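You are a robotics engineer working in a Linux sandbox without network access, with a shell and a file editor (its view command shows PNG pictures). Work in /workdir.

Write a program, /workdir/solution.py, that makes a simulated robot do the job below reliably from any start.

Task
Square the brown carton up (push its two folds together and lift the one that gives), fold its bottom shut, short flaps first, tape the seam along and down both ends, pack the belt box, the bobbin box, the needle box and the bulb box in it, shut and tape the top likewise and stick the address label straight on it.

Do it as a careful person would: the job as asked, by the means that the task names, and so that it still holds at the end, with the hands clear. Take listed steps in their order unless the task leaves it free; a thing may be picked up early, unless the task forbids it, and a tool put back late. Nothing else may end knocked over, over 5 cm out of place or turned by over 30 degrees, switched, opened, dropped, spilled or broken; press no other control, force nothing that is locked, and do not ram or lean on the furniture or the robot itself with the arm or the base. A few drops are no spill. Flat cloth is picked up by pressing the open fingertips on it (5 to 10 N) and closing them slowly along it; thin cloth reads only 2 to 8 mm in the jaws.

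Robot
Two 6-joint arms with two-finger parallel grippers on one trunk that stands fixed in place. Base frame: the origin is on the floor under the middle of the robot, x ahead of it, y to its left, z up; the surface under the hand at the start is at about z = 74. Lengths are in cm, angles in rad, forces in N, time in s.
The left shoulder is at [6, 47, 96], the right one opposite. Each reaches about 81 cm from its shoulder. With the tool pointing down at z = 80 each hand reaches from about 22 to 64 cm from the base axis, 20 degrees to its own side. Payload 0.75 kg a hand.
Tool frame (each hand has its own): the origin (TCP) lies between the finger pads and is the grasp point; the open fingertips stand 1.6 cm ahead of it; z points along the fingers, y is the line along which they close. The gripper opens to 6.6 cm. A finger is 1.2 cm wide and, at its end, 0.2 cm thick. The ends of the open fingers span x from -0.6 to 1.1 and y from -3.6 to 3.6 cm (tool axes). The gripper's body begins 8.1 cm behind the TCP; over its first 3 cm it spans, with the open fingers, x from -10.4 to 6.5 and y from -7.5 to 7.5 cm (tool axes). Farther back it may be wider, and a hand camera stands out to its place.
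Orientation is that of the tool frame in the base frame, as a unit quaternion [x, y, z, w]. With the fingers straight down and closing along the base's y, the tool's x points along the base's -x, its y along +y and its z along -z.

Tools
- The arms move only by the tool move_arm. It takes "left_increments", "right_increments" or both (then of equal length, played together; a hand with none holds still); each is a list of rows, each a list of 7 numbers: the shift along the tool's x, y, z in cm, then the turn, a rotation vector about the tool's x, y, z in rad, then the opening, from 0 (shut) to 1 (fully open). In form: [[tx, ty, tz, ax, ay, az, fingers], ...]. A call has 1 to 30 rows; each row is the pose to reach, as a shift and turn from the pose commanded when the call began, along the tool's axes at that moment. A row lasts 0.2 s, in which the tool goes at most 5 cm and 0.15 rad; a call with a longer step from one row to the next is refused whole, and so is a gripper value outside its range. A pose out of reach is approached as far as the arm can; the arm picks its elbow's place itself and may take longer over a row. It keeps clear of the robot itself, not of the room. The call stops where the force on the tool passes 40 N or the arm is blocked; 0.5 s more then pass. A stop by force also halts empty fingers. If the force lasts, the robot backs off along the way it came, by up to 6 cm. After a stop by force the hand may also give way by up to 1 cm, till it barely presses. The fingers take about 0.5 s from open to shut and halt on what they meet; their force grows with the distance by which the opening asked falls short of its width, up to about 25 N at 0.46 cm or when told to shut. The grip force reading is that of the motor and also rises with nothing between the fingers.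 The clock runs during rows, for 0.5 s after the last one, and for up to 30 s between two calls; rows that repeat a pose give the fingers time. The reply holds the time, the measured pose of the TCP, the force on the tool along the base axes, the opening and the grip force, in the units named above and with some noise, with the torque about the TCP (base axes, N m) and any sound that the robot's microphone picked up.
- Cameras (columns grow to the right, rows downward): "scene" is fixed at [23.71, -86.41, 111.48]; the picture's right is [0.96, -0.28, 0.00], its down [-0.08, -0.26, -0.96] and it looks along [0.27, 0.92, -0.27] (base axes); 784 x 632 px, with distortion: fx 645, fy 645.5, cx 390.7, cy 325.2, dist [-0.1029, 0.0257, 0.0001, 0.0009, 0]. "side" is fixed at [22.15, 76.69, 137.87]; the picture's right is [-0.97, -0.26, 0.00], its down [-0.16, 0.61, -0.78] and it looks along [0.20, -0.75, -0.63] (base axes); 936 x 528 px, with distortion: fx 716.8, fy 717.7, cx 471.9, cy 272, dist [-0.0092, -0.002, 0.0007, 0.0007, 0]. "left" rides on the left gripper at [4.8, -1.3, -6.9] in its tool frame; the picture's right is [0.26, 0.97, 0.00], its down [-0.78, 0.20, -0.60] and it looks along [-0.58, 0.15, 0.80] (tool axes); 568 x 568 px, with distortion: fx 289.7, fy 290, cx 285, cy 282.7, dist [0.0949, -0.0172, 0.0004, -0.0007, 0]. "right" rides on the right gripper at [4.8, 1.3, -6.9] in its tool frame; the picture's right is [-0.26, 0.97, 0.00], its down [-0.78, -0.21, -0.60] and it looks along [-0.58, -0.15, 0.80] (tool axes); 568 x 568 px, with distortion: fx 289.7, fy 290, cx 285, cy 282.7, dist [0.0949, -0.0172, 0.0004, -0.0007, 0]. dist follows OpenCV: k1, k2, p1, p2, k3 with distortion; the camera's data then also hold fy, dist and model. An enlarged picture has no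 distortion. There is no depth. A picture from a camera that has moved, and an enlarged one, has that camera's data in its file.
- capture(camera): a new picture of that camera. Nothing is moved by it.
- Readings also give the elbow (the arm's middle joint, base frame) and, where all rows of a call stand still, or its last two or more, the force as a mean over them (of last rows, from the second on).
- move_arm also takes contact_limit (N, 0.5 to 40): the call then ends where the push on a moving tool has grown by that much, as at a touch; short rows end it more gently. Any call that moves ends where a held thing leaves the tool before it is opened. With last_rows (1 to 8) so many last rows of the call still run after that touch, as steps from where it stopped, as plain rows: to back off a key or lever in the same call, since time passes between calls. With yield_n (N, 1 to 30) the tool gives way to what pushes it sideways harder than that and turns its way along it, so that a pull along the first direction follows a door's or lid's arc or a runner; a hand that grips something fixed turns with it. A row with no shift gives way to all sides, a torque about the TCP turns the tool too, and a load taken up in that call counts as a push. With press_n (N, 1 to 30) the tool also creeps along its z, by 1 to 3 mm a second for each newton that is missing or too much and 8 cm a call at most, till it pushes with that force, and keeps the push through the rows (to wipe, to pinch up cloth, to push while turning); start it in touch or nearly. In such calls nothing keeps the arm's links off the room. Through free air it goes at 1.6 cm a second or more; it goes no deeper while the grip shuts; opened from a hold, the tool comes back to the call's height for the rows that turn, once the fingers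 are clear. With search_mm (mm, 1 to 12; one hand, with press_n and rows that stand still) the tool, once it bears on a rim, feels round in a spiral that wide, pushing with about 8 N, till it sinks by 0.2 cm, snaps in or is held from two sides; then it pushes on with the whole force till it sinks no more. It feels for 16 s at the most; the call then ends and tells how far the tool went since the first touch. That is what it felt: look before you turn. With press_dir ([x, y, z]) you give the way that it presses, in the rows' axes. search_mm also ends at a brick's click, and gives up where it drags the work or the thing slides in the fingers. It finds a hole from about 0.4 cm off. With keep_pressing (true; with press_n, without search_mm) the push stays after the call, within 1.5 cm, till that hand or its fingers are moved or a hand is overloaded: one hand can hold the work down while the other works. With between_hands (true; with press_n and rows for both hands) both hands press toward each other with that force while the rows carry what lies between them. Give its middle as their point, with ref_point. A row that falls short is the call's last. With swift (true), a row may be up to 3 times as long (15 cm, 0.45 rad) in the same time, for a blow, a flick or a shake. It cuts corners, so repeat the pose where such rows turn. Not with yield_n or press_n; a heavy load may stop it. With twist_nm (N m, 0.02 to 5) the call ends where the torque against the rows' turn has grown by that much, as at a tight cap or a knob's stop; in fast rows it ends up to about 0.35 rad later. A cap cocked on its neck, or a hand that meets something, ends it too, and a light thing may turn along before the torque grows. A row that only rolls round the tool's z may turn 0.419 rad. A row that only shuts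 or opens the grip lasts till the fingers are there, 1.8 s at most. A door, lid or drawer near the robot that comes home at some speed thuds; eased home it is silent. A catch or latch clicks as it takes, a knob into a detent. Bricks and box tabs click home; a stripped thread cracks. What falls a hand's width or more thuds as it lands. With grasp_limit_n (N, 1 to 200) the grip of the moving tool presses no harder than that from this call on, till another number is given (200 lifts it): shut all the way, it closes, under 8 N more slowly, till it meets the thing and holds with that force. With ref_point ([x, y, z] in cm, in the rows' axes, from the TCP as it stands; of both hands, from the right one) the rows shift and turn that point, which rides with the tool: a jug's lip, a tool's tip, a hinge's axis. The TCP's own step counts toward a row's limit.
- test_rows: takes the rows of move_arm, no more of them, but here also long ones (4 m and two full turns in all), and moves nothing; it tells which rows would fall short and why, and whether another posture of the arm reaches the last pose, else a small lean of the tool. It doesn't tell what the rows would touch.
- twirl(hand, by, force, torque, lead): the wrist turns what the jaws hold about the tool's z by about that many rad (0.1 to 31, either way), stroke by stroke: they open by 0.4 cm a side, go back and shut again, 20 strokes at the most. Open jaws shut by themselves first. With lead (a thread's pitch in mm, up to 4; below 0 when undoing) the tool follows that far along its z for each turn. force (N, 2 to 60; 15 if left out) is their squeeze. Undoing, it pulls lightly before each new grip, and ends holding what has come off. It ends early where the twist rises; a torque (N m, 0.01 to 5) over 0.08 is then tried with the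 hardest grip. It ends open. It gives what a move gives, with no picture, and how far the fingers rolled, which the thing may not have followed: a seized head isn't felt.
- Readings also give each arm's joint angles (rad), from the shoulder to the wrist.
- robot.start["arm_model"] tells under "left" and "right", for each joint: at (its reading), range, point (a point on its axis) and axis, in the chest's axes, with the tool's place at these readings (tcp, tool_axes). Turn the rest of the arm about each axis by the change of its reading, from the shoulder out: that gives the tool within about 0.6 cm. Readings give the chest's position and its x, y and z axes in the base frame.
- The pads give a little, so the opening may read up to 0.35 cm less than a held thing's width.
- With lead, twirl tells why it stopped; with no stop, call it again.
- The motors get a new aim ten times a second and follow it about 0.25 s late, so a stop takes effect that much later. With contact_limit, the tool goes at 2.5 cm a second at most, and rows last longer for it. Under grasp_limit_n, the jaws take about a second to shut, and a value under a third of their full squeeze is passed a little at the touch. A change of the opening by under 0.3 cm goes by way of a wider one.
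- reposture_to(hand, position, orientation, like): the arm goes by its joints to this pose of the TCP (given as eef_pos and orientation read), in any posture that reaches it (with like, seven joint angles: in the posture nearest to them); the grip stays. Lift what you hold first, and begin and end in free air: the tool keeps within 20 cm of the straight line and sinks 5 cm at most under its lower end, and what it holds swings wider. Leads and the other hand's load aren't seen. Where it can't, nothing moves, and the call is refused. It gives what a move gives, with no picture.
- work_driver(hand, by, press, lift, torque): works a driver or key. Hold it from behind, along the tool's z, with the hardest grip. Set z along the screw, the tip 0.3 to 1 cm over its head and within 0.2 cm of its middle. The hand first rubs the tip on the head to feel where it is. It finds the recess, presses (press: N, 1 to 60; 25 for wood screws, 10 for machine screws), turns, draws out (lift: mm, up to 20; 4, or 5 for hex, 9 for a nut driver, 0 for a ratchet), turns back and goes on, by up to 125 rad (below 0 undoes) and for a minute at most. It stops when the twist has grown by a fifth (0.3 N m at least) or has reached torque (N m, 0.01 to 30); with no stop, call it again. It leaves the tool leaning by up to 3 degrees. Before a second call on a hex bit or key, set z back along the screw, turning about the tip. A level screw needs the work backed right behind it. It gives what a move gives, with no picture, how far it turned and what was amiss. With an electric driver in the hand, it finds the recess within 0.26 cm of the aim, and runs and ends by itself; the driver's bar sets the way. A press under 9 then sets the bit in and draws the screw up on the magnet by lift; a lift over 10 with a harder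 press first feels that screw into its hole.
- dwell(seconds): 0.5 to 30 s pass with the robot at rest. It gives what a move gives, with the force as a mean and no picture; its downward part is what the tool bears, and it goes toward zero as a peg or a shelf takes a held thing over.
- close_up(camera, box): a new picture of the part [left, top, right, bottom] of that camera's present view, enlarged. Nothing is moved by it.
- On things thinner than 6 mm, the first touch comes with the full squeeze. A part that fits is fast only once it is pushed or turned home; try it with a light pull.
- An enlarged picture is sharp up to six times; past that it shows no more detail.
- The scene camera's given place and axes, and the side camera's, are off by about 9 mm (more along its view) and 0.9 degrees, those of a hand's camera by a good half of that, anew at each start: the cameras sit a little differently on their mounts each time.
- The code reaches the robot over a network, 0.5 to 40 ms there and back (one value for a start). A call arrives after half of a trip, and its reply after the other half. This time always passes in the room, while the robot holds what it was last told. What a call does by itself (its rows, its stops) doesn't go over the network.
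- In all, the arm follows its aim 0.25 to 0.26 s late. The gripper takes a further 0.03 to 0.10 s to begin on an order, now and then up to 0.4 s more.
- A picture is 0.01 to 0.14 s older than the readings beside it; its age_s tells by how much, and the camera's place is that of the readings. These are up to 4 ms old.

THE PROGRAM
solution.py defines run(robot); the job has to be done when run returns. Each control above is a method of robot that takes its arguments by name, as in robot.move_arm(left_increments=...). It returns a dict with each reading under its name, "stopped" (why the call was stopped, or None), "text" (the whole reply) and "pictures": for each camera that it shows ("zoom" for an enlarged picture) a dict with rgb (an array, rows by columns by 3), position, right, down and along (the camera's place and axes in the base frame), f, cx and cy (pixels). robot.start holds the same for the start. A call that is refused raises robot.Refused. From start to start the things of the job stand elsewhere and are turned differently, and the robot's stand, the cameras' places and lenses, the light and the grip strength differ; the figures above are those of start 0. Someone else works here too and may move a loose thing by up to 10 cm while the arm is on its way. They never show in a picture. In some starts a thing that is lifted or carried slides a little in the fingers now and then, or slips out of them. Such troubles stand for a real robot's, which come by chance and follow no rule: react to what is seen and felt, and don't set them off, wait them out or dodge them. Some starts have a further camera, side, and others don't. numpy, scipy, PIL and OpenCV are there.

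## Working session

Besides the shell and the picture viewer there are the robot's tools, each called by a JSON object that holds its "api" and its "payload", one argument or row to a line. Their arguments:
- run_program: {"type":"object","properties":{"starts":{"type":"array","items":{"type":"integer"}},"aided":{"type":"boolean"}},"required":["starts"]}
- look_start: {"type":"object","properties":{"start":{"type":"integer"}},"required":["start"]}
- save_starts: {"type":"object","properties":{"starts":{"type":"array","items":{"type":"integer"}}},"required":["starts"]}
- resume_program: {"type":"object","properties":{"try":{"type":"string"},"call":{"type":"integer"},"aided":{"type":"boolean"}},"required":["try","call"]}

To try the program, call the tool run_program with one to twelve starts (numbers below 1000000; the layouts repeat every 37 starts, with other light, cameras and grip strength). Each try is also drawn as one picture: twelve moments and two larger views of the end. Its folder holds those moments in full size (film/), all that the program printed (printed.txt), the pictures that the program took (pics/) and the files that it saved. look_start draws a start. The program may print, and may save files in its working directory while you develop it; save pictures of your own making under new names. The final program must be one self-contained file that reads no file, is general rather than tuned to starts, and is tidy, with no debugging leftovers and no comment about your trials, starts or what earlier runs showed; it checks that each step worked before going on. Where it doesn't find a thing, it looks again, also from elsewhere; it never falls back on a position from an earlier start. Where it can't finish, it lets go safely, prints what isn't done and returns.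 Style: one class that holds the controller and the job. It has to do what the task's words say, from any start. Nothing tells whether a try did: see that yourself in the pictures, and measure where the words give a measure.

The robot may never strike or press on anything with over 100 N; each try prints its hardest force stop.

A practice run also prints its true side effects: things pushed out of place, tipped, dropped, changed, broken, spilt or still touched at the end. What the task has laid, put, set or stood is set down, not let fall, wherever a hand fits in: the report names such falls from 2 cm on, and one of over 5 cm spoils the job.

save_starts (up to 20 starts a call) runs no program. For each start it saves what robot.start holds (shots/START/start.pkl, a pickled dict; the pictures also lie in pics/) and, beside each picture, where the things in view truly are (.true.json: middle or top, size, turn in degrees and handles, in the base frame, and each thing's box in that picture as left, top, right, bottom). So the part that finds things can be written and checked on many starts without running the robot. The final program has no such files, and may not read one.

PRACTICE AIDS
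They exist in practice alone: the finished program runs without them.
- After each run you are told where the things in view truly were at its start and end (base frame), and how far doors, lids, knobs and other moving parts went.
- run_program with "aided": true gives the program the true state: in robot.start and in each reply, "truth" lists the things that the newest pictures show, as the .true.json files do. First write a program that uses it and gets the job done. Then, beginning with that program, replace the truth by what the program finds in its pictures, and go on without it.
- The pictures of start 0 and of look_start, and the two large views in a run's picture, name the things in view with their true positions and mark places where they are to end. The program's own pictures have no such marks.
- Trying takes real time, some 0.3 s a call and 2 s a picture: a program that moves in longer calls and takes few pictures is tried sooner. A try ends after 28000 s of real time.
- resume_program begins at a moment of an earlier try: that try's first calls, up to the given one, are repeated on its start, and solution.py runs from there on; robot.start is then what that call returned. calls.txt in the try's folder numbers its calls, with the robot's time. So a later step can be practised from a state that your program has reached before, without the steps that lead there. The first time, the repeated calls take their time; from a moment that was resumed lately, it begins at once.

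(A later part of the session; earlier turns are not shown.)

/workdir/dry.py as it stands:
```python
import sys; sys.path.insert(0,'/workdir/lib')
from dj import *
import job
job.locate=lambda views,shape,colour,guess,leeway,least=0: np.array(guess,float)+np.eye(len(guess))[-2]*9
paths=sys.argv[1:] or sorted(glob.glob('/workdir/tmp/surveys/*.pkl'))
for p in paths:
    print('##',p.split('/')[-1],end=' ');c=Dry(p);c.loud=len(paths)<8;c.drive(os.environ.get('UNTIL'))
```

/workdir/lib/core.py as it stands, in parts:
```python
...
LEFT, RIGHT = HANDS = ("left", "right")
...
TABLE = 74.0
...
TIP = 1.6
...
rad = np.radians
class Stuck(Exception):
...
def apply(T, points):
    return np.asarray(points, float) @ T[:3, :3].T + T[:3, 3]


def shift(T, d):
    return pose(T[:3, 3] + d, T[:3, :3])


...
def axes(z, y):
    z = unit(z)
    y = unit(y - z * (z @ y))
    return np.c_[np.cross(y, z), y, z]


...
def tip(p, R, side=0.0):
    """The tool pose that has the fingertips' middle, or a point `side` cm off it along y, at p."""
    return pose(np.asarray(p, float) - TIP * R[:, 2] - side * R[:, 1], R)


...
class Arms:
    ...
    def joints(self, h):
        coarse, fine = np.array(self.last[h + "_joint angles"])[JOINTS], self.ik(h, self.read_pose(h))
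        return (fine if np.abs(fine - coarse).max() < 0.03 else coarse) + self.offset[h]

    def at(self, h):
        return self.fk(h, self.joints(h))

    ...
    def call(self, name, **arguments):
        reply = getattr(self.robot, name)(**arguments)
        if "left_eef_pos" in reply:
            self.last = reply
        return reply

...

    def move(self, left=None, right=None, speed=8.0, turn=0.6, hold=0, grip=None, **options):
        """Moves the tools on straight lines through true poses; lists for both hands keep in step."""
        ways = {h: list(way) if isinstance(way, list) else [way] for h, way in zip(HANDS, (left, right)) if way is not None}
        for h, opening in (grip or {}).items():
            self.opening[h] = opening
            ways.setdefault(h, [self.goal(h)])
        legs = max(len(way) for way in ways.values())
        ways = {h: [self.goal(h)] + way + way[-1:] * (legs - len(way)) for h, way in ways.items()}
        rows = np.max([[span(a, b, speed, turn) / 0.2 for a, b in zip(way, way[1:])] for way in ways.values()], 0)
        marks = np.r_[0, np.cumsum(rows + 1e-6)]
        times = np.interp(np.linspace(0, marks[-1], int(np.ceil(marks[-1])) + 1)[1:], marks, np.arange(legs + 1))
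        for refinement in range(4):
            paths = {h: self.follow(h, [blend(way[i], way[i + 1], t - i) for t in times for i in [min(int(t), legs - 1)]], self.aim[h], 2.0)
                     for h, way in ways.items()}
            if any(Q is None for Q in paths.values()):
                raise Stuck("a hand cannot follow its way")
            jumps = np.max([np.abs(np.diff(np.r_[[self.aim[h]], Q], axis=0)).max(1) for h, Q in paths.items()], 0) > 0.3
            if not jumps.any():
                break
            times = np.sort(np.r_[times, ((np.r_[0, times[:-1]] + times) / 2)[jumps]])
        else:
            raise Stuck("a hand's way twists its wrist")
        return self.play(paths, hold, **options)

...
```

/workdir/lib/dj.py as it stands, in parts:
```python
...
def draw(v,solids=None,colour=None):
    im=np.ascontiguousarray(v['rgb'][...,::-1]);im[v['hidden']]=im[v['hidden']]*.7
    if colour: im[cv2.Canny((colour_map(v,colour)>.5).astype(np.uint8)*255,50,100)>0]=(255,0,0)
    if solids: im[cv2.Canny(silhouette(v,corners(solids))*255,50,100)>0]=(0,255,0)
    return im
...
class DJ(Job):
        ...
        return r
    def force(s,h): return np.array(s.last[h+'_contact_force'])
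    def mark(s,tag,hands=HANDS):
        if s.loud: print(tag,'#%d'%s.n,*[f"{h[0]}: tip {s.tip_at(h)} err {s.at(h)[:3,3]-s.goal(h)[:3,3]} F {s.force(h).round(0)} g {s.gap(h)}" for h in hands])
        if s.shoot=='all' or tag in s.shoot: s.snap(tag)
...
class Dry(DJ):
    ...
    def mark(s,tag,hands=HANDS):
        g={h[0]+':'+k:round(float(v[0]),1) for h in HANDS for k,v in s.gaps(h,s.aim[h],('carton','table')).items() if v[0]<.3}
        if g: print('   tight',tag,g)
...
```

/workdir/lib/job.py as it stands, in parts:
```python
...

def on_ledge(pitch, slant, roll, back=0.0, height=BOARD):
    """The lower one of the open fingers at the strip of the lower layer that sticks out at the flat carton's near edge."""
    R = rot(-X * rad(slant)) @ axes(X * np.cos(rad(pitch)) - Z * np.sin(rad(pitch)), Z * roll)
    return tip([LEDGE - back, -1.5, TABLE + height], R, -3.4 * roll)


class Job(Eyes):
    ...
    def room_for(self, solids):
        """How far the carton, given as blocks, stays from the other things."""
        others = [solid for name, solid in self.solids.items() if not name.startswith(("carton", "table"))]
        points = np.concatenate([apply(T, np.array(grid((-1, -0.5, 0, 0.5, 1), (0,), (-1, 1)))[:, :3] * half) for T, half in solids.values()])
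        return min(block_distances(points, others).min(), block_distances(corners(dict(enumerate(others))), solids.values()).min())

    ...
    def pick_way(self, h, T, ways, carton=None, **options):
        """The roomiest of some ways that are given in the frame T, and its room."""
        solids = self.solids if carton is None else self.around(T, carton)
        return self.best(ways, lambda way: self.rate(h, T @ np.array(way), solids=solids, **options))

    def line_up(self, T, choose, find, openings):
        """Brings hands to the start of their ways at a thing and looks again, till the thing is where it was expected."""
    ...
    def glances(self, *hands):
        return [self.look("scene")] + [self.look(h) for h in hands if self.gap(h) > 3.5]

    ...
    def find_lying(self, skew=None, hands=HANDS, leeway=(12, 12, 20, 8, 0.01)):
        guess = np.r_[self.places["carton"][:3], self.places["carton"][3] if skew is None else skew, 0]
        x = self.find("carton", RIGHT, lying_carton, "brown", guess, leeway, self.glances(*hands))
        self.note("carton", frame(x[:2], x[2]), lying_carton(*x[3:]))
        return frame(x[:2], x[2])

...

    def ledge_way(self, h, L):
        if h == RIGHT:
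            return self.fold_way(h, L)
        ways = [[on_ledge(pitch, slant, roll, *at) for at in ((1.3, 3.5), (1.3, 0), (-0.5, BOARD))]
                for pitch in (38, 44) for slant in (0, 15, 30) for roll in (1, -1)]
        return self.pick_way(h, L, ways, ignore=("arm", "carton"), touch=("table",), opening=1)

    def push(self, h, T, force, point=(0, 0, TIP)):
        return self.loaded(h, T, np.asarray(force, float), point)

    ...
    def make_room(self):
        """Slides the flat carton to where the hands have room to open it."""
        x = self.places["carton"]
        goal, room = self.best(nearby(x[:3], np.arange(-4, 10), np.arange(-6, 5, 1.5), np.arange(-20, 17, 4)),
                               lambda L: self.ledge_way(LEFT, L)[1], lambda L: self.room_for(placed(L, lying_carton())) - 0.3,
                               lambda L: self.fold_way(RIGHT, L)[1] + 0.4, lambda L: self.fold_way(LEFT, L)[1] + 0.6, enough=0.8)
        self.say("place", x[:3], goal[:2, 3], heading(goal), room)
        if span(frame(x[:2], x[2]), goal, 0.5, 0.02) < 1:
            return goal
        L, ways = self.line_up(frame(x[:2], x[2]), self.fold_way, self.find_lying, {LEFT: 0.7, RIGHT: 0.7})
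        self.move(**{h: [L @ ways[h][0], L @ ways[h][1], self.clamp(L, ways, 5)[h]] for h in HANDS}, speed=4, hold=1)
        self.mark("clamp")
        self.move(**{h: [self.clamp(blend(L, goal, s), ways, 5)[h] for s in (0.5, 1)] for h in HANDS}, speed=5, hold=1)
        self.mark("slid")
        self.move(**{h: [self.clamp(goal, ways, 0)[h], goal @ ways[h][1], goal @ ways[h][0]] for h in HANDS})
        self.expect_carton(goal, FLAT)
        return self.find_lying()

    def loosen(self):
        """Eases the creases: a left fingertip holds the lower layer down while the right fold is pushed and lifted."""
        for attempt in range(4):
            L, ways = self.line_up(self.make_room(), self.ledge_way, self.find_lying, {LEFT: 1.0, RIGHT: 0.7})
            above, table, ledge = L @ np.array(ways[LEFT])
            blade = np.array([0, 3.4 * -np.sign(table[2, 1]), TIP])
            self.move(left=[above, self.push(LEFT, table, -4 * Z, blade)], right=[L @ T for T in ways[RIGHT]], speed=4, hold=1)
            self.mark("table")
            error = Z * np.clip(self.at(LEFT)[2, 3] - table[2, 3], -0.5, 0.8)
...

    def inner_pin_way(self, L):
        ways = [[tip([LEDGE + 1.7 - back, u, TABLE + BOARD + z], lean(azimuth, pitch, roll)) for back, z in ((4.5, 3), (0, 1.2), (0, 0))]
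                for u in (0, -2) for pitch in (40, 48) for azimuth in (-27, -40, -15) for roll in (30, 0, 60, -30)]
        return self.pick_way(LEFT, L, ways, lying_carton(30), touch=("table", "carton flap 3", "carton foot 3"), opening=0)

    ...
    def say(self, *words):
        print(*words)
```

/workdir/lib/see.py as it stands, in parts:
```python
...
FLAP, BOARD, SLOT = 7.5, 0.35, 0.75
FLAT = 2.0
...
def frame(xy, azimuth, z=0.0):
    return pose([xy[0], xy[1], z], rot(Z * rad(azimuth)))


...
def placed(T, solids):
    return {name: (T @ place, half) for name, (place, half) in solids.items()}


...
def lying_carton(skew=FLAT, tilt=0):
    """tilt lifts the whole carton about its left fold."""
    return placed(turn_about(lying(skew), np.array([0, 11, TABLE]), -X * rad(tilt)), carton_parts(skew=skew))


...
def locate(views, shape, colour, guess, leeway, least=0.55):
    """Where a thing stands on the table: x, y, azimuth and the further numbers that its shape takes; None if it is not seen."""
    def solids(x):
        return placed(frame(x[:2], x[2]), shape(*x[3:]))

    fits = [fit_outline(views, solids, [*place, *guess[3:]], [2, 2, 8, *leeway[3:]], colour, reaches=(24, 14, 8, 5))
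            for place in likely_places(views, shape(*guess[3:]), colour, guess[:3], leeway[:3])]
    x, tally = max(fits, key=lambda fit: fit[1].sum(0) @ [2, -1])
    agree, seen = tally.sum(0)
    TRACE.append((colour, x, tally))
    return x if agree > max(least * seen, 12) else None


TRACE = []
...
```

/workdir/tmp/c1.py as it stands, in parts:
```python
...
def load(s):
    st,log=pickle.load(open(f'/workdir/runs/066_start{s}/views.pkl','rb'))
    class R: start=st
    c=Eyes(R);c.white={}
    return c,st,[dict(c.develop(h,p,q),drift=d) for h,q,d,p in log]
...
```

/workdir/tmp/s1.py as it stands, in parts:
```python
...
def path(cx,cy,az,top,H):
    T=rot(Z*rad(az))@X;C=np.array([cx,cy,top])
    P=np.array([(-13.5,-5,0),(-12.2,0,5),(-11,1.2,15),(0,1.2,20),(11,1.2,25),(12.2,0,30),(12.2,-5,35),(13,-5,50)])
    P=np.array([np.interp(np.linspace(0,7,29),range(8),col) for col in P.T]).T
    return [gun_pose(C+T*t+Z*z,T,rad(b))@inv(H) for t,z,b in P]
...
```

View /workdir/tmp/m.png

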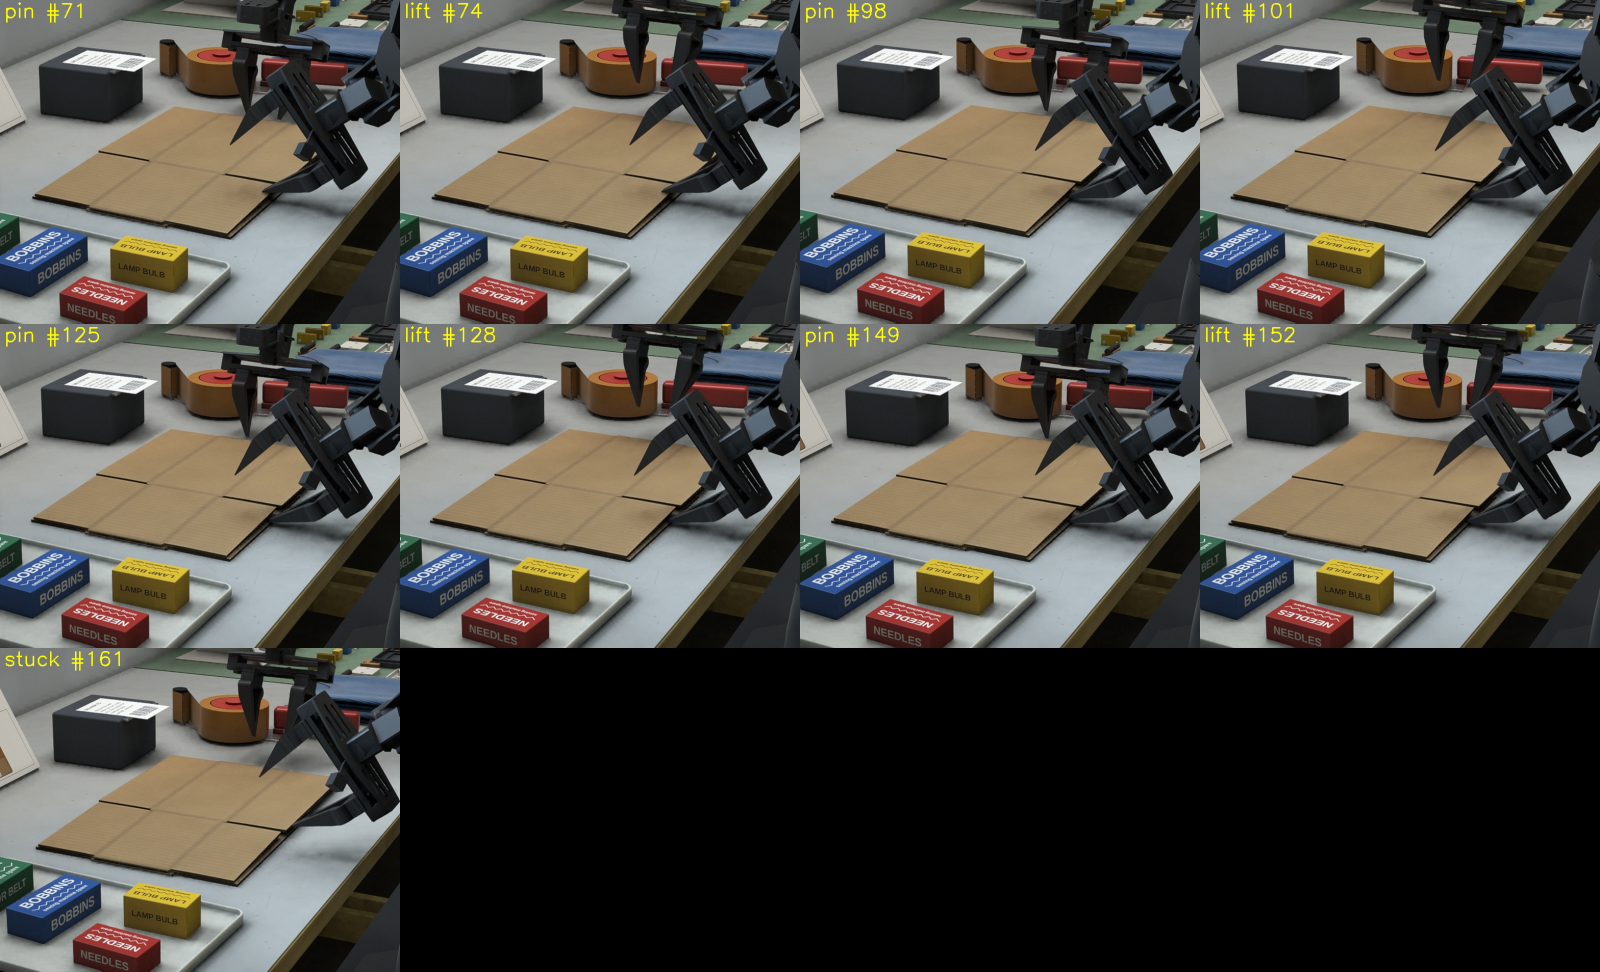

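```bash
cd /workdir; python - <<'E'
s=open('lib/job.py').read()
s=s.replace('''def on_ledge(''','''def under_fold(skew, tilt, along, roll, gap=0.0):
    """The lower one of the open fingers under the lying carton's right fold."""
    f = rad(skew)
    return tip([along, -10.8 - 15 * np.cos(f) - gap, TABLE + 15 * np.sin(f)], axes(-Z + Y * np.tan(rad(tilt)), Y * roll), -3.4 * roll)


def on_ledge(''')
old=s[s.index('    def ledge_way('):s.index('    def push(')]
s=s.replace(old,'''    def ledge_way(self, L):
        ways = [[on_ledge(pitch, slant, roll, *at) for at in ((2, 3.5), (2, 0), (-0.5, BOARD))]
                for pitch in (38, 44) for slant in (0, 15, 30) for roll in (1, -1)]
        return self.pick_way(LEFT, L, ways, ignore=("arm", "carton"), touch=("table",), opening=1)

    def hook_way(self, L):
        ways = [[shift(under_fold(0, tilt, along, roll, 1.4), Z * z) for z in (4, 0)]
                + [under_fold(skew, tilt + skew, along, roll) for skew in (0, 8, 16, 23)]
                for tilt in (32, 27, 22) for along in (0, -3, 3) for roll in (1, -1)]
        return self.pick_way(RIGHT, L, ways, ignore=("arm", "carton", "table"), opening=1)

''')
s=s.replace("lambda L: self.ledge_way(LEFT, L)[1], lambda L: self.room_for(placed(L, lying_carton())) - 0.3,","lambda L: self.ledge_way(L)[1], lambda L: self.room_for(placed(L, lying_carton())) - 0.3,\n                               lambda L: self.hook_way(L)[1] + 0.4,")
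old=s[s.index('    def loosen('):s.index('    def inner_pin_way(')]
s=s.replace(old,'''    def pin_ledge(self, L, way):
        """Feels the table's height, slides the left fingertip onto the ledge and presses it down; tells whether it is there."""
        above, table, ledge = L @ np.array(way)
        blade, ahead = lower_tip(table), L[:3, 0]
        self.move(left=[above, self.push(LEFT, table, -4 * Z, blade)], speed=4, hold=1)
        floor = apply(self.at(LEFT), blade)[2]
        level = shift(table, Z * (floor - TABLE + 0.65))
        self.move(left=[level, shift(level, ahead * 0.6)], speed=3)
        self.creep(LEFT, *(shift(level, ahead * d) for d in (1.2, 1.8, 3.0)))
        self.mark("edge")
        self.move(left=self.push(LEFT, shift(self.at(LEFT), -Z * 0.3), ahead * 1.5 - Z * 11, blade), speed=3, hold=1)
        self.mark("pin")
        self.say("floor", floor, "pin", apply(self.at(LEFT), blade)[2] - floor)
        return apply(self.at(LEFT), blade)[2] - floor < 0.6

    def loosen(self):
        """Eases the creases: a left fingertip holds the lower layer down while the right fold is lifted."""
        for attempt in range(5):
            L, ways = self.line_up(self.make_room(), lambda h, L: self.ledge_way(L) if h == LEFT else self.hook_way(L),
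                                   self.find_lying, {LEFT: 1.0, RIGHT: 1.0})
            hook, opened = L @ np.array(ways[RIGHT]), None
            if self.pin_ledge(L, ways[LEFT]):
                arc = [self.push(RIGHT, T, L[:3, 1] * 5 + Z * up, lower_tip(T)) for T, up in zip(hook[2:], (-3, 2, 2, 2))]
                self.move(right=[hook[0], self.push(RIGHT, hook[1], -2 * Z), arc[0]], speed=4, hold=1)
                self.mark("push")
                self.move(right=arc[1:], speed=4, hold=1)
                self.mark("lift")
                opened = locate(self.glances(*HANDS), lying_carton, "brown", [*self.places["carton"][:3], 15, 2], (2, 2, 0, 10, 5))
                self.say("opened", opened)
                self.call("dwell", seconds=8)
                self.move(right=[*hook[-2:0:-1], hook[0]], speed=6)
            self.move(left=[shift(self.at(LEFT), Z * 0.4), shift(self.at(LEFT), Z * 0.6 - L[:3, 0] * 1.5), L @ ways[LEFT][0]], speed=4)
            self.find_lying(FLAT + 1)
            if opened is not None and opened[3] > 13:
                return
        raise Stuck("the carton's creases could not be eased")

''')
s=s.replace('''def under_fold(''','''def lower_tip(T):
    return np.array([0, -3.4 * np.sign(T[2, 1]), TIP])


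def under_fold(''',1)
open('lib/job.py','w').write(s)
s=open('lib/core.py').read()
s=s.replace('''    def move(self, left=None''','''    def creep(self, h, *poses):
        """Goes on in short steps, each corrected by the tracking error of the one before."""
        for T in poses:
            self.bias[h] = self.bias[h] + np.clip(self.aim[h] - self.joints(h), -0.02, 0.02)
            self.move(**{h: T}, speed=3)

    def move(self, left=None''')
open('lib/core.py','w').write(s)
s=open('lib/dj.py').read()
s=s.replace("    def force(s,h)","    def say(s,*w): print('  ',*[round(float(x),2) if isinstance(x,float) else x for x in w])\n    def force(s,h)")
open('lib/dj.py','w').write(s)
E
cat > tmp/sv.py <<'E'
import sys; sys.path.insert(0,'/workdir/lib')
from dj import *
V=pickle.load(open(sys.argv[1]+'/stuck_views.pkl','rb'))[-6:]
for vs in (V[:3],V[3:]):
    x=locate(vs,lying_carton,'brown',[50.3,3.5,-1,10,3],(2,2,0,10,5));print(x,TRACE[-1])
x=TRACE[0][1]
cv2.imwrite('/workdir/tmp/m.png',np.hstack([cv2.resize(draw(v,placed(frame(x[:2],x[2]),lying_carton(*x[3:])),'brown'),(530,500)) for v in V[:3]]))
E
python tmp/sv.py runs/068_start3; UNTIL=loosen python dry.py runs/067_start3/survey.pkl
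```

```text
[50.3  3.5 -0.2  1.8  0.1] ('brown', array([50.3,  3.5, -0.2,  1.8,  0.1]), array([[ 52,  52],
       [ 94, 100],
       [ 81,  94]]))
[50.4  3.5 -0.4  1.5  0.1] ('brown', array([50.4,  3.5, -0.4,  1.5,  0.1]), array([[ 57,  57],
       [107, 107],
       [101, 108]]))
## survey.pkl    place [49.3  2.8 -2.3] [49.3  2.8] -2.3 0.8
   floor 73.1 pin -2.0
   opened [49.3  2.8 -2.3 24.   2. ]
real 0s
```

View /workdir/tmp/m.png

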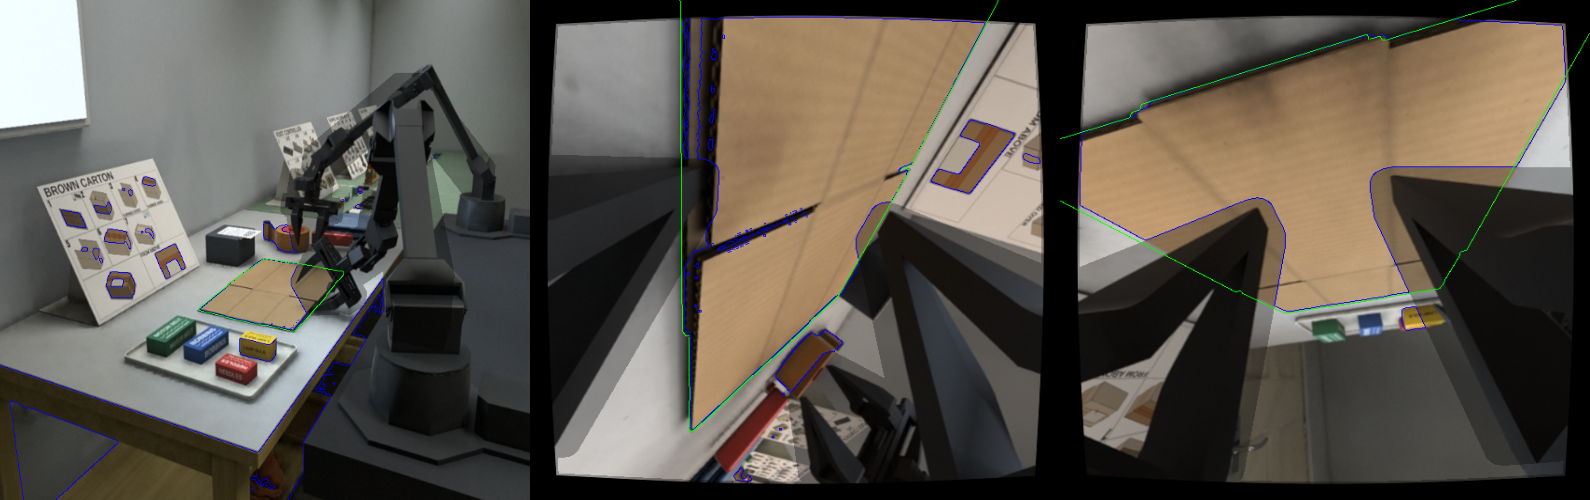

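```bash
cd /workdir; sed -i 's/reaches=(24, 14, 8, 5))/reaches=(40, 24, 14, 8, 5))/' lib/see.py
```

```text
(no output)
```

{"api": "resume_program", "payload": {
  "try": "067_start3",
  "call": 58,
  "aided": true
}}

```text
start 3: the program ran to its end; ended at 290 s after 146 calls; force stops 0; side effects: none; picture: runs/069_start3/film.png
truly, at the start (base frame, cm): brown carton middle [49.9, 3.3, 74.2], turned -92.0 degrees; belt box middle [59.5, 30.8, 75.9], turned -90.0 degrees; brown carton inside top [45.4, 3.5, 81.8], turned -92.0 degrees; bobbin box middle [51.0, 30.7, 75.8], turned -95.0 degrees; needle box middle [41.2, 35.8, 75.6], turned -4.0 degrees; bulb box middle [40.8, 27.3, 76.1], turned 1.0 degrees; address label middle [71.2, -20.6, 81.5], turned -88.0 degrees; brown carton back bottom flap middle [40.6, -11.4, 75.1], turned to 0.0 degrees (shut 90.0, open 0.0); brown carton right bottom flap middle [40.9, -14.9, 74.4], turned to -0.0 degrees (shut 90.0, open 0.0); brown carton front bottom flap middle [41.0, 3.6, 74.2], turned to 0.0 degrees (shut 90.0, open 0.0); brown carton back wall middle [49.5, -11.6, 75.1], turned to 178.0 degrees (shut 90.0, open 0.0); brown carton left bottom flap middle [41.5, 7.1, 74.8], turned to 0.0 degrees (shut 90.0, open 0.0); brown carton right wall middle [49.4, -15.2, 74.4], turned to 2.0 degrees (shut 90.0, open 0.0); brown carton left wall middle [50.0, 6.8, 74.8], turned to 2.0 degrees (shut 90.0, open 0.0); brown carton back top flap middle [58.3, -11.9, 75.1], turned to 0.0 degrees (shut 90.0, open 0.0); brown carton right top flap middle [57.8, -15.4, 74.4], turned to -0.0 degrees (shut 90.0, open 0.0)
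truly, at the end (base frame, cm): brown carton middle [52.8, 5.3, 74.2], turned -83.0 degrees; belt box middle [59.5, 30.8, 75.9], turned -90.0 degrees; brown carton inside top [48.4, 4.8, 81.9], turned -83.0 degrees; bobbin box middle [51.0, 30.7, 75.8], turned -95.0 degrees; needle box middle [41.2, 35.8, 75.6], turned -4.0 degrees; bulb box middle [40.8, 27.3, 76.1], turned 1.0 degrees; address label middle [71.2, -20.6, 81.5], turned -88.0 degrees; brown carton front bottom flap middle [44.0, 4.2, 74.2], turned to -0.1 degrees (shut 90.0, open 0.0); brown carton right wall middle [55.0, -13.1, 74.4], turned to 2.1 degrees (shut 90.0, open 0.0); brown carton left bottom flap middle [43.9, 7.8, 74.8], turned to 0.5 degrees (shut 90.0, open 0.0); brown carton back wall middle [54.6, -9.6, 75.1], turned to 177.9 degrees (shut 90.0, open 0.0); brown carton right bottom flap middle [46.5, -14.1, 74.5], turned to -0.0 degrees (shut 90.0, open 0.0); brown carton right top flap middle [63.4, -12.1, 74.4], turned to -0.0 degrees (shut 90.0, open 0.0); brown carton back bottom flap middle [45.7, -10.7, 75.1], turned to 0.0 degrees (shut 90.0, open 0.0); brown carton back top flap middle [63.4, -8.6, 75.1], turned to 0.0 degrees (shut 90.0, open 0.0); brown carton left wall middle [52.4, 8.8, 74.8], turned to 2.1 degrees (shut 90.0, open 0.0)
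truly, parts that move: brown carton back bottom flap turns from 90 (shut) to 0 (open) degrees: 0 at the start, 0 to 0 on the way, 0 at the end; brown carton right bottom flap turns from 90 (shut) to 0 (open) degrees: -0 at the start, -0 to -0 on the way, -0 at the end; brown carton front bottom flap turns from 90 (shut) to 0 (open) degrees: 0 at the start, -0.1 to 0.5 on the way, -0.1 at the end; brown carton back wall turns from 90 (shut) to 0 (open) degrees: 178 at the start, 160.7 to 178 on the way, 177.9 at the end; brown carton left bottom flap turns from 90 (shut) to 0 (open) degrees: 0 at the start, 0 to 1 on the way, 0.5 at the end; brown carton right wall turns from 90 (shut) to 0 (open) degrees: 2 at the start, 2 to 19.3 on the way, 2.1 at the end; brown carton left wall turns from 90 (shut) to 0 (open) degrees: 2 at the start, 2 to 19.3 on the way, 2.1 at the end; brown carton back top flap turns from 90 (shut) to 0 (open) degrees: 0 at the start, 0 to 0.1 on the way, 0 at the end
0.3 -0.9  2.1] F [-1. -2. 11.] g 6.46 r: tip [ 51.7 -20.2  79.7] err [ 0.2  0.1 -0.1] F [-7. -2.  1.] g 6.6
   T pin [52.1, 4.3, 74.2]y-89.0t0 rw:3
   floor 74.08 pin 0.31
push #125 l: tip [41.4  2.7 77. ] err [ 0.3 -0.9  2.1] F [-0. -2. 11.] g 6.46 r: tip [ 51.4 -18.9  75.6] err [ 1.1 -1.5  0.1] F [-11. -11.   7.] g 6.6
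lift #126 l: tip [41.5  2.8 77.1] err [ 0.5 -0.8  2.1] F [-0. -2. 12.] g 6.48 r: tip [ 50.9 -17.8  82.3] err [ 0.2 -0.9 -1.1] F [ 14.   0. -10.] g 6.6
   T lift [52.1, 4.7, 76.0]y-87.0t8 rw:19
   opened None
   place [51.7  4.3  2.5] [51.7  4.3] 2.54 0.8
edge #149 l: tip [42.   2.3 77.5] err [-0.2 -0.1  0. ] F [-5.  9.  5.] g 6.6 r: tip [ 52.9 -19.9  79.8] err [0.1 0.1 0. ] F [-8. -2.  1.] g 6.6
pin #150 l: tip [42.   2.4 77. ] err [ 0.3 -1.2  2.3] F [-0. -6. 17.] g 6.4 r: tip [ 52.9 -19.9  79.8] err [0.2 0.1 0. ] F [-7. -2.  2.] g 6.6
   T pin [52.6, 4.8, 74.2]y-87.0t0 rw:2
   floor 74.09 pin 0.23
push #152 l: tip [42.   2.5 77. ] err [ 0.4 -1.2  2.3] F [ 0. -4. 18.] g 6.38 r: tip [ 52.7 -18.5  75.6] err [ 1.1 -1.7  0.1] F [-14. -12.   8.] g 6.6
lift #153 l: tip [42.2  2.5 77.1] err [ 0.5 -1.1  2.4] F [ 0. -2. 17.] g 6.44 r: tip [ 52.1 -17.5  82.1] err [ 0.2 -1.1 -1.4] F [ 12.   0. -11.] g 6.6
   T lift [52.7, 5.1, 76.0]y-86.0t9 rw:18
   opened None
   place [52.2  4.7  4. ] [51.2  4.7] 3.96 0.8
clamp #170 l: tip [51.5 16.  74.2] err [ 1.   1.6 -0.3] F [-8. 11.  5.] g 4.6 r: tip [ 54.  -21.7  74.5] err [ 1.  -1.8 -0.2] F [-13. -11.   3.] g 4.6
slid #171 l: tip [50.7 16.1 74.1] err [ 1.1  1.5 -0.3] F [14. -2. -2.] g 4.62 r: tip [ 53.2 -21.7  74.5] err [ 1.1 -1.8 -0.3] F [15. -2. -2.] g 4.58
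   T slid [52.4, 5.0, 74.2]y-84.0t0 rw:2
edge #189 l: tip [42.2  1.9 77.4] err [-0.2 -0.1  0. ] F [-6. 13.  5.] g 6.6 r: tip [ 54.2 -19.7  79.8] err [0.1 0.1 0. ] F [-8. -3.  3.] g 6.6
pin #190 l: tip [42.2  2.  77. ] err [ 0.3 -1.3  2.4] F [-4.  5. 20.] g 6.38 r: tip [ 54.2 -19.7  79.8] err [0.1 0.1 0. ] F [-8. -4.  2.] g 6.6
   T pin [52.7, 5.0, 74.2]y-84.0t0 rw:2
   floor 74.09 pin 0.23
push #192 l: tip [42.2  2.1 77. ] err [ 0.3 -1.3  2.4] F [-4.  5. 20.] g 6.38 r: tip [ 53.9 -18.2  75.6] err [ 1.1 -1.8  0.2] F [-10. -10.   6.] g 6.6
lift #193 l: tip [42.3  2.1 77. ] err [ 0.4 -1.2  2.4] F [-3.  4. 20.] g 6.44 r: tip [ 53.2 -17.3  81.8] err [ 0.1 -1.3 -1.7] F [ 12.   0. -10.] g 6.6
   T lift [52.7, 5.1, 75.6]y-84.0t7 rw:19
   opened None
STUCK the carton's creases could not be eased ['loosen:168']
   T stuck [52.8, 5.3, 74.2]y-83.0t0 rw:2
real 252s
```

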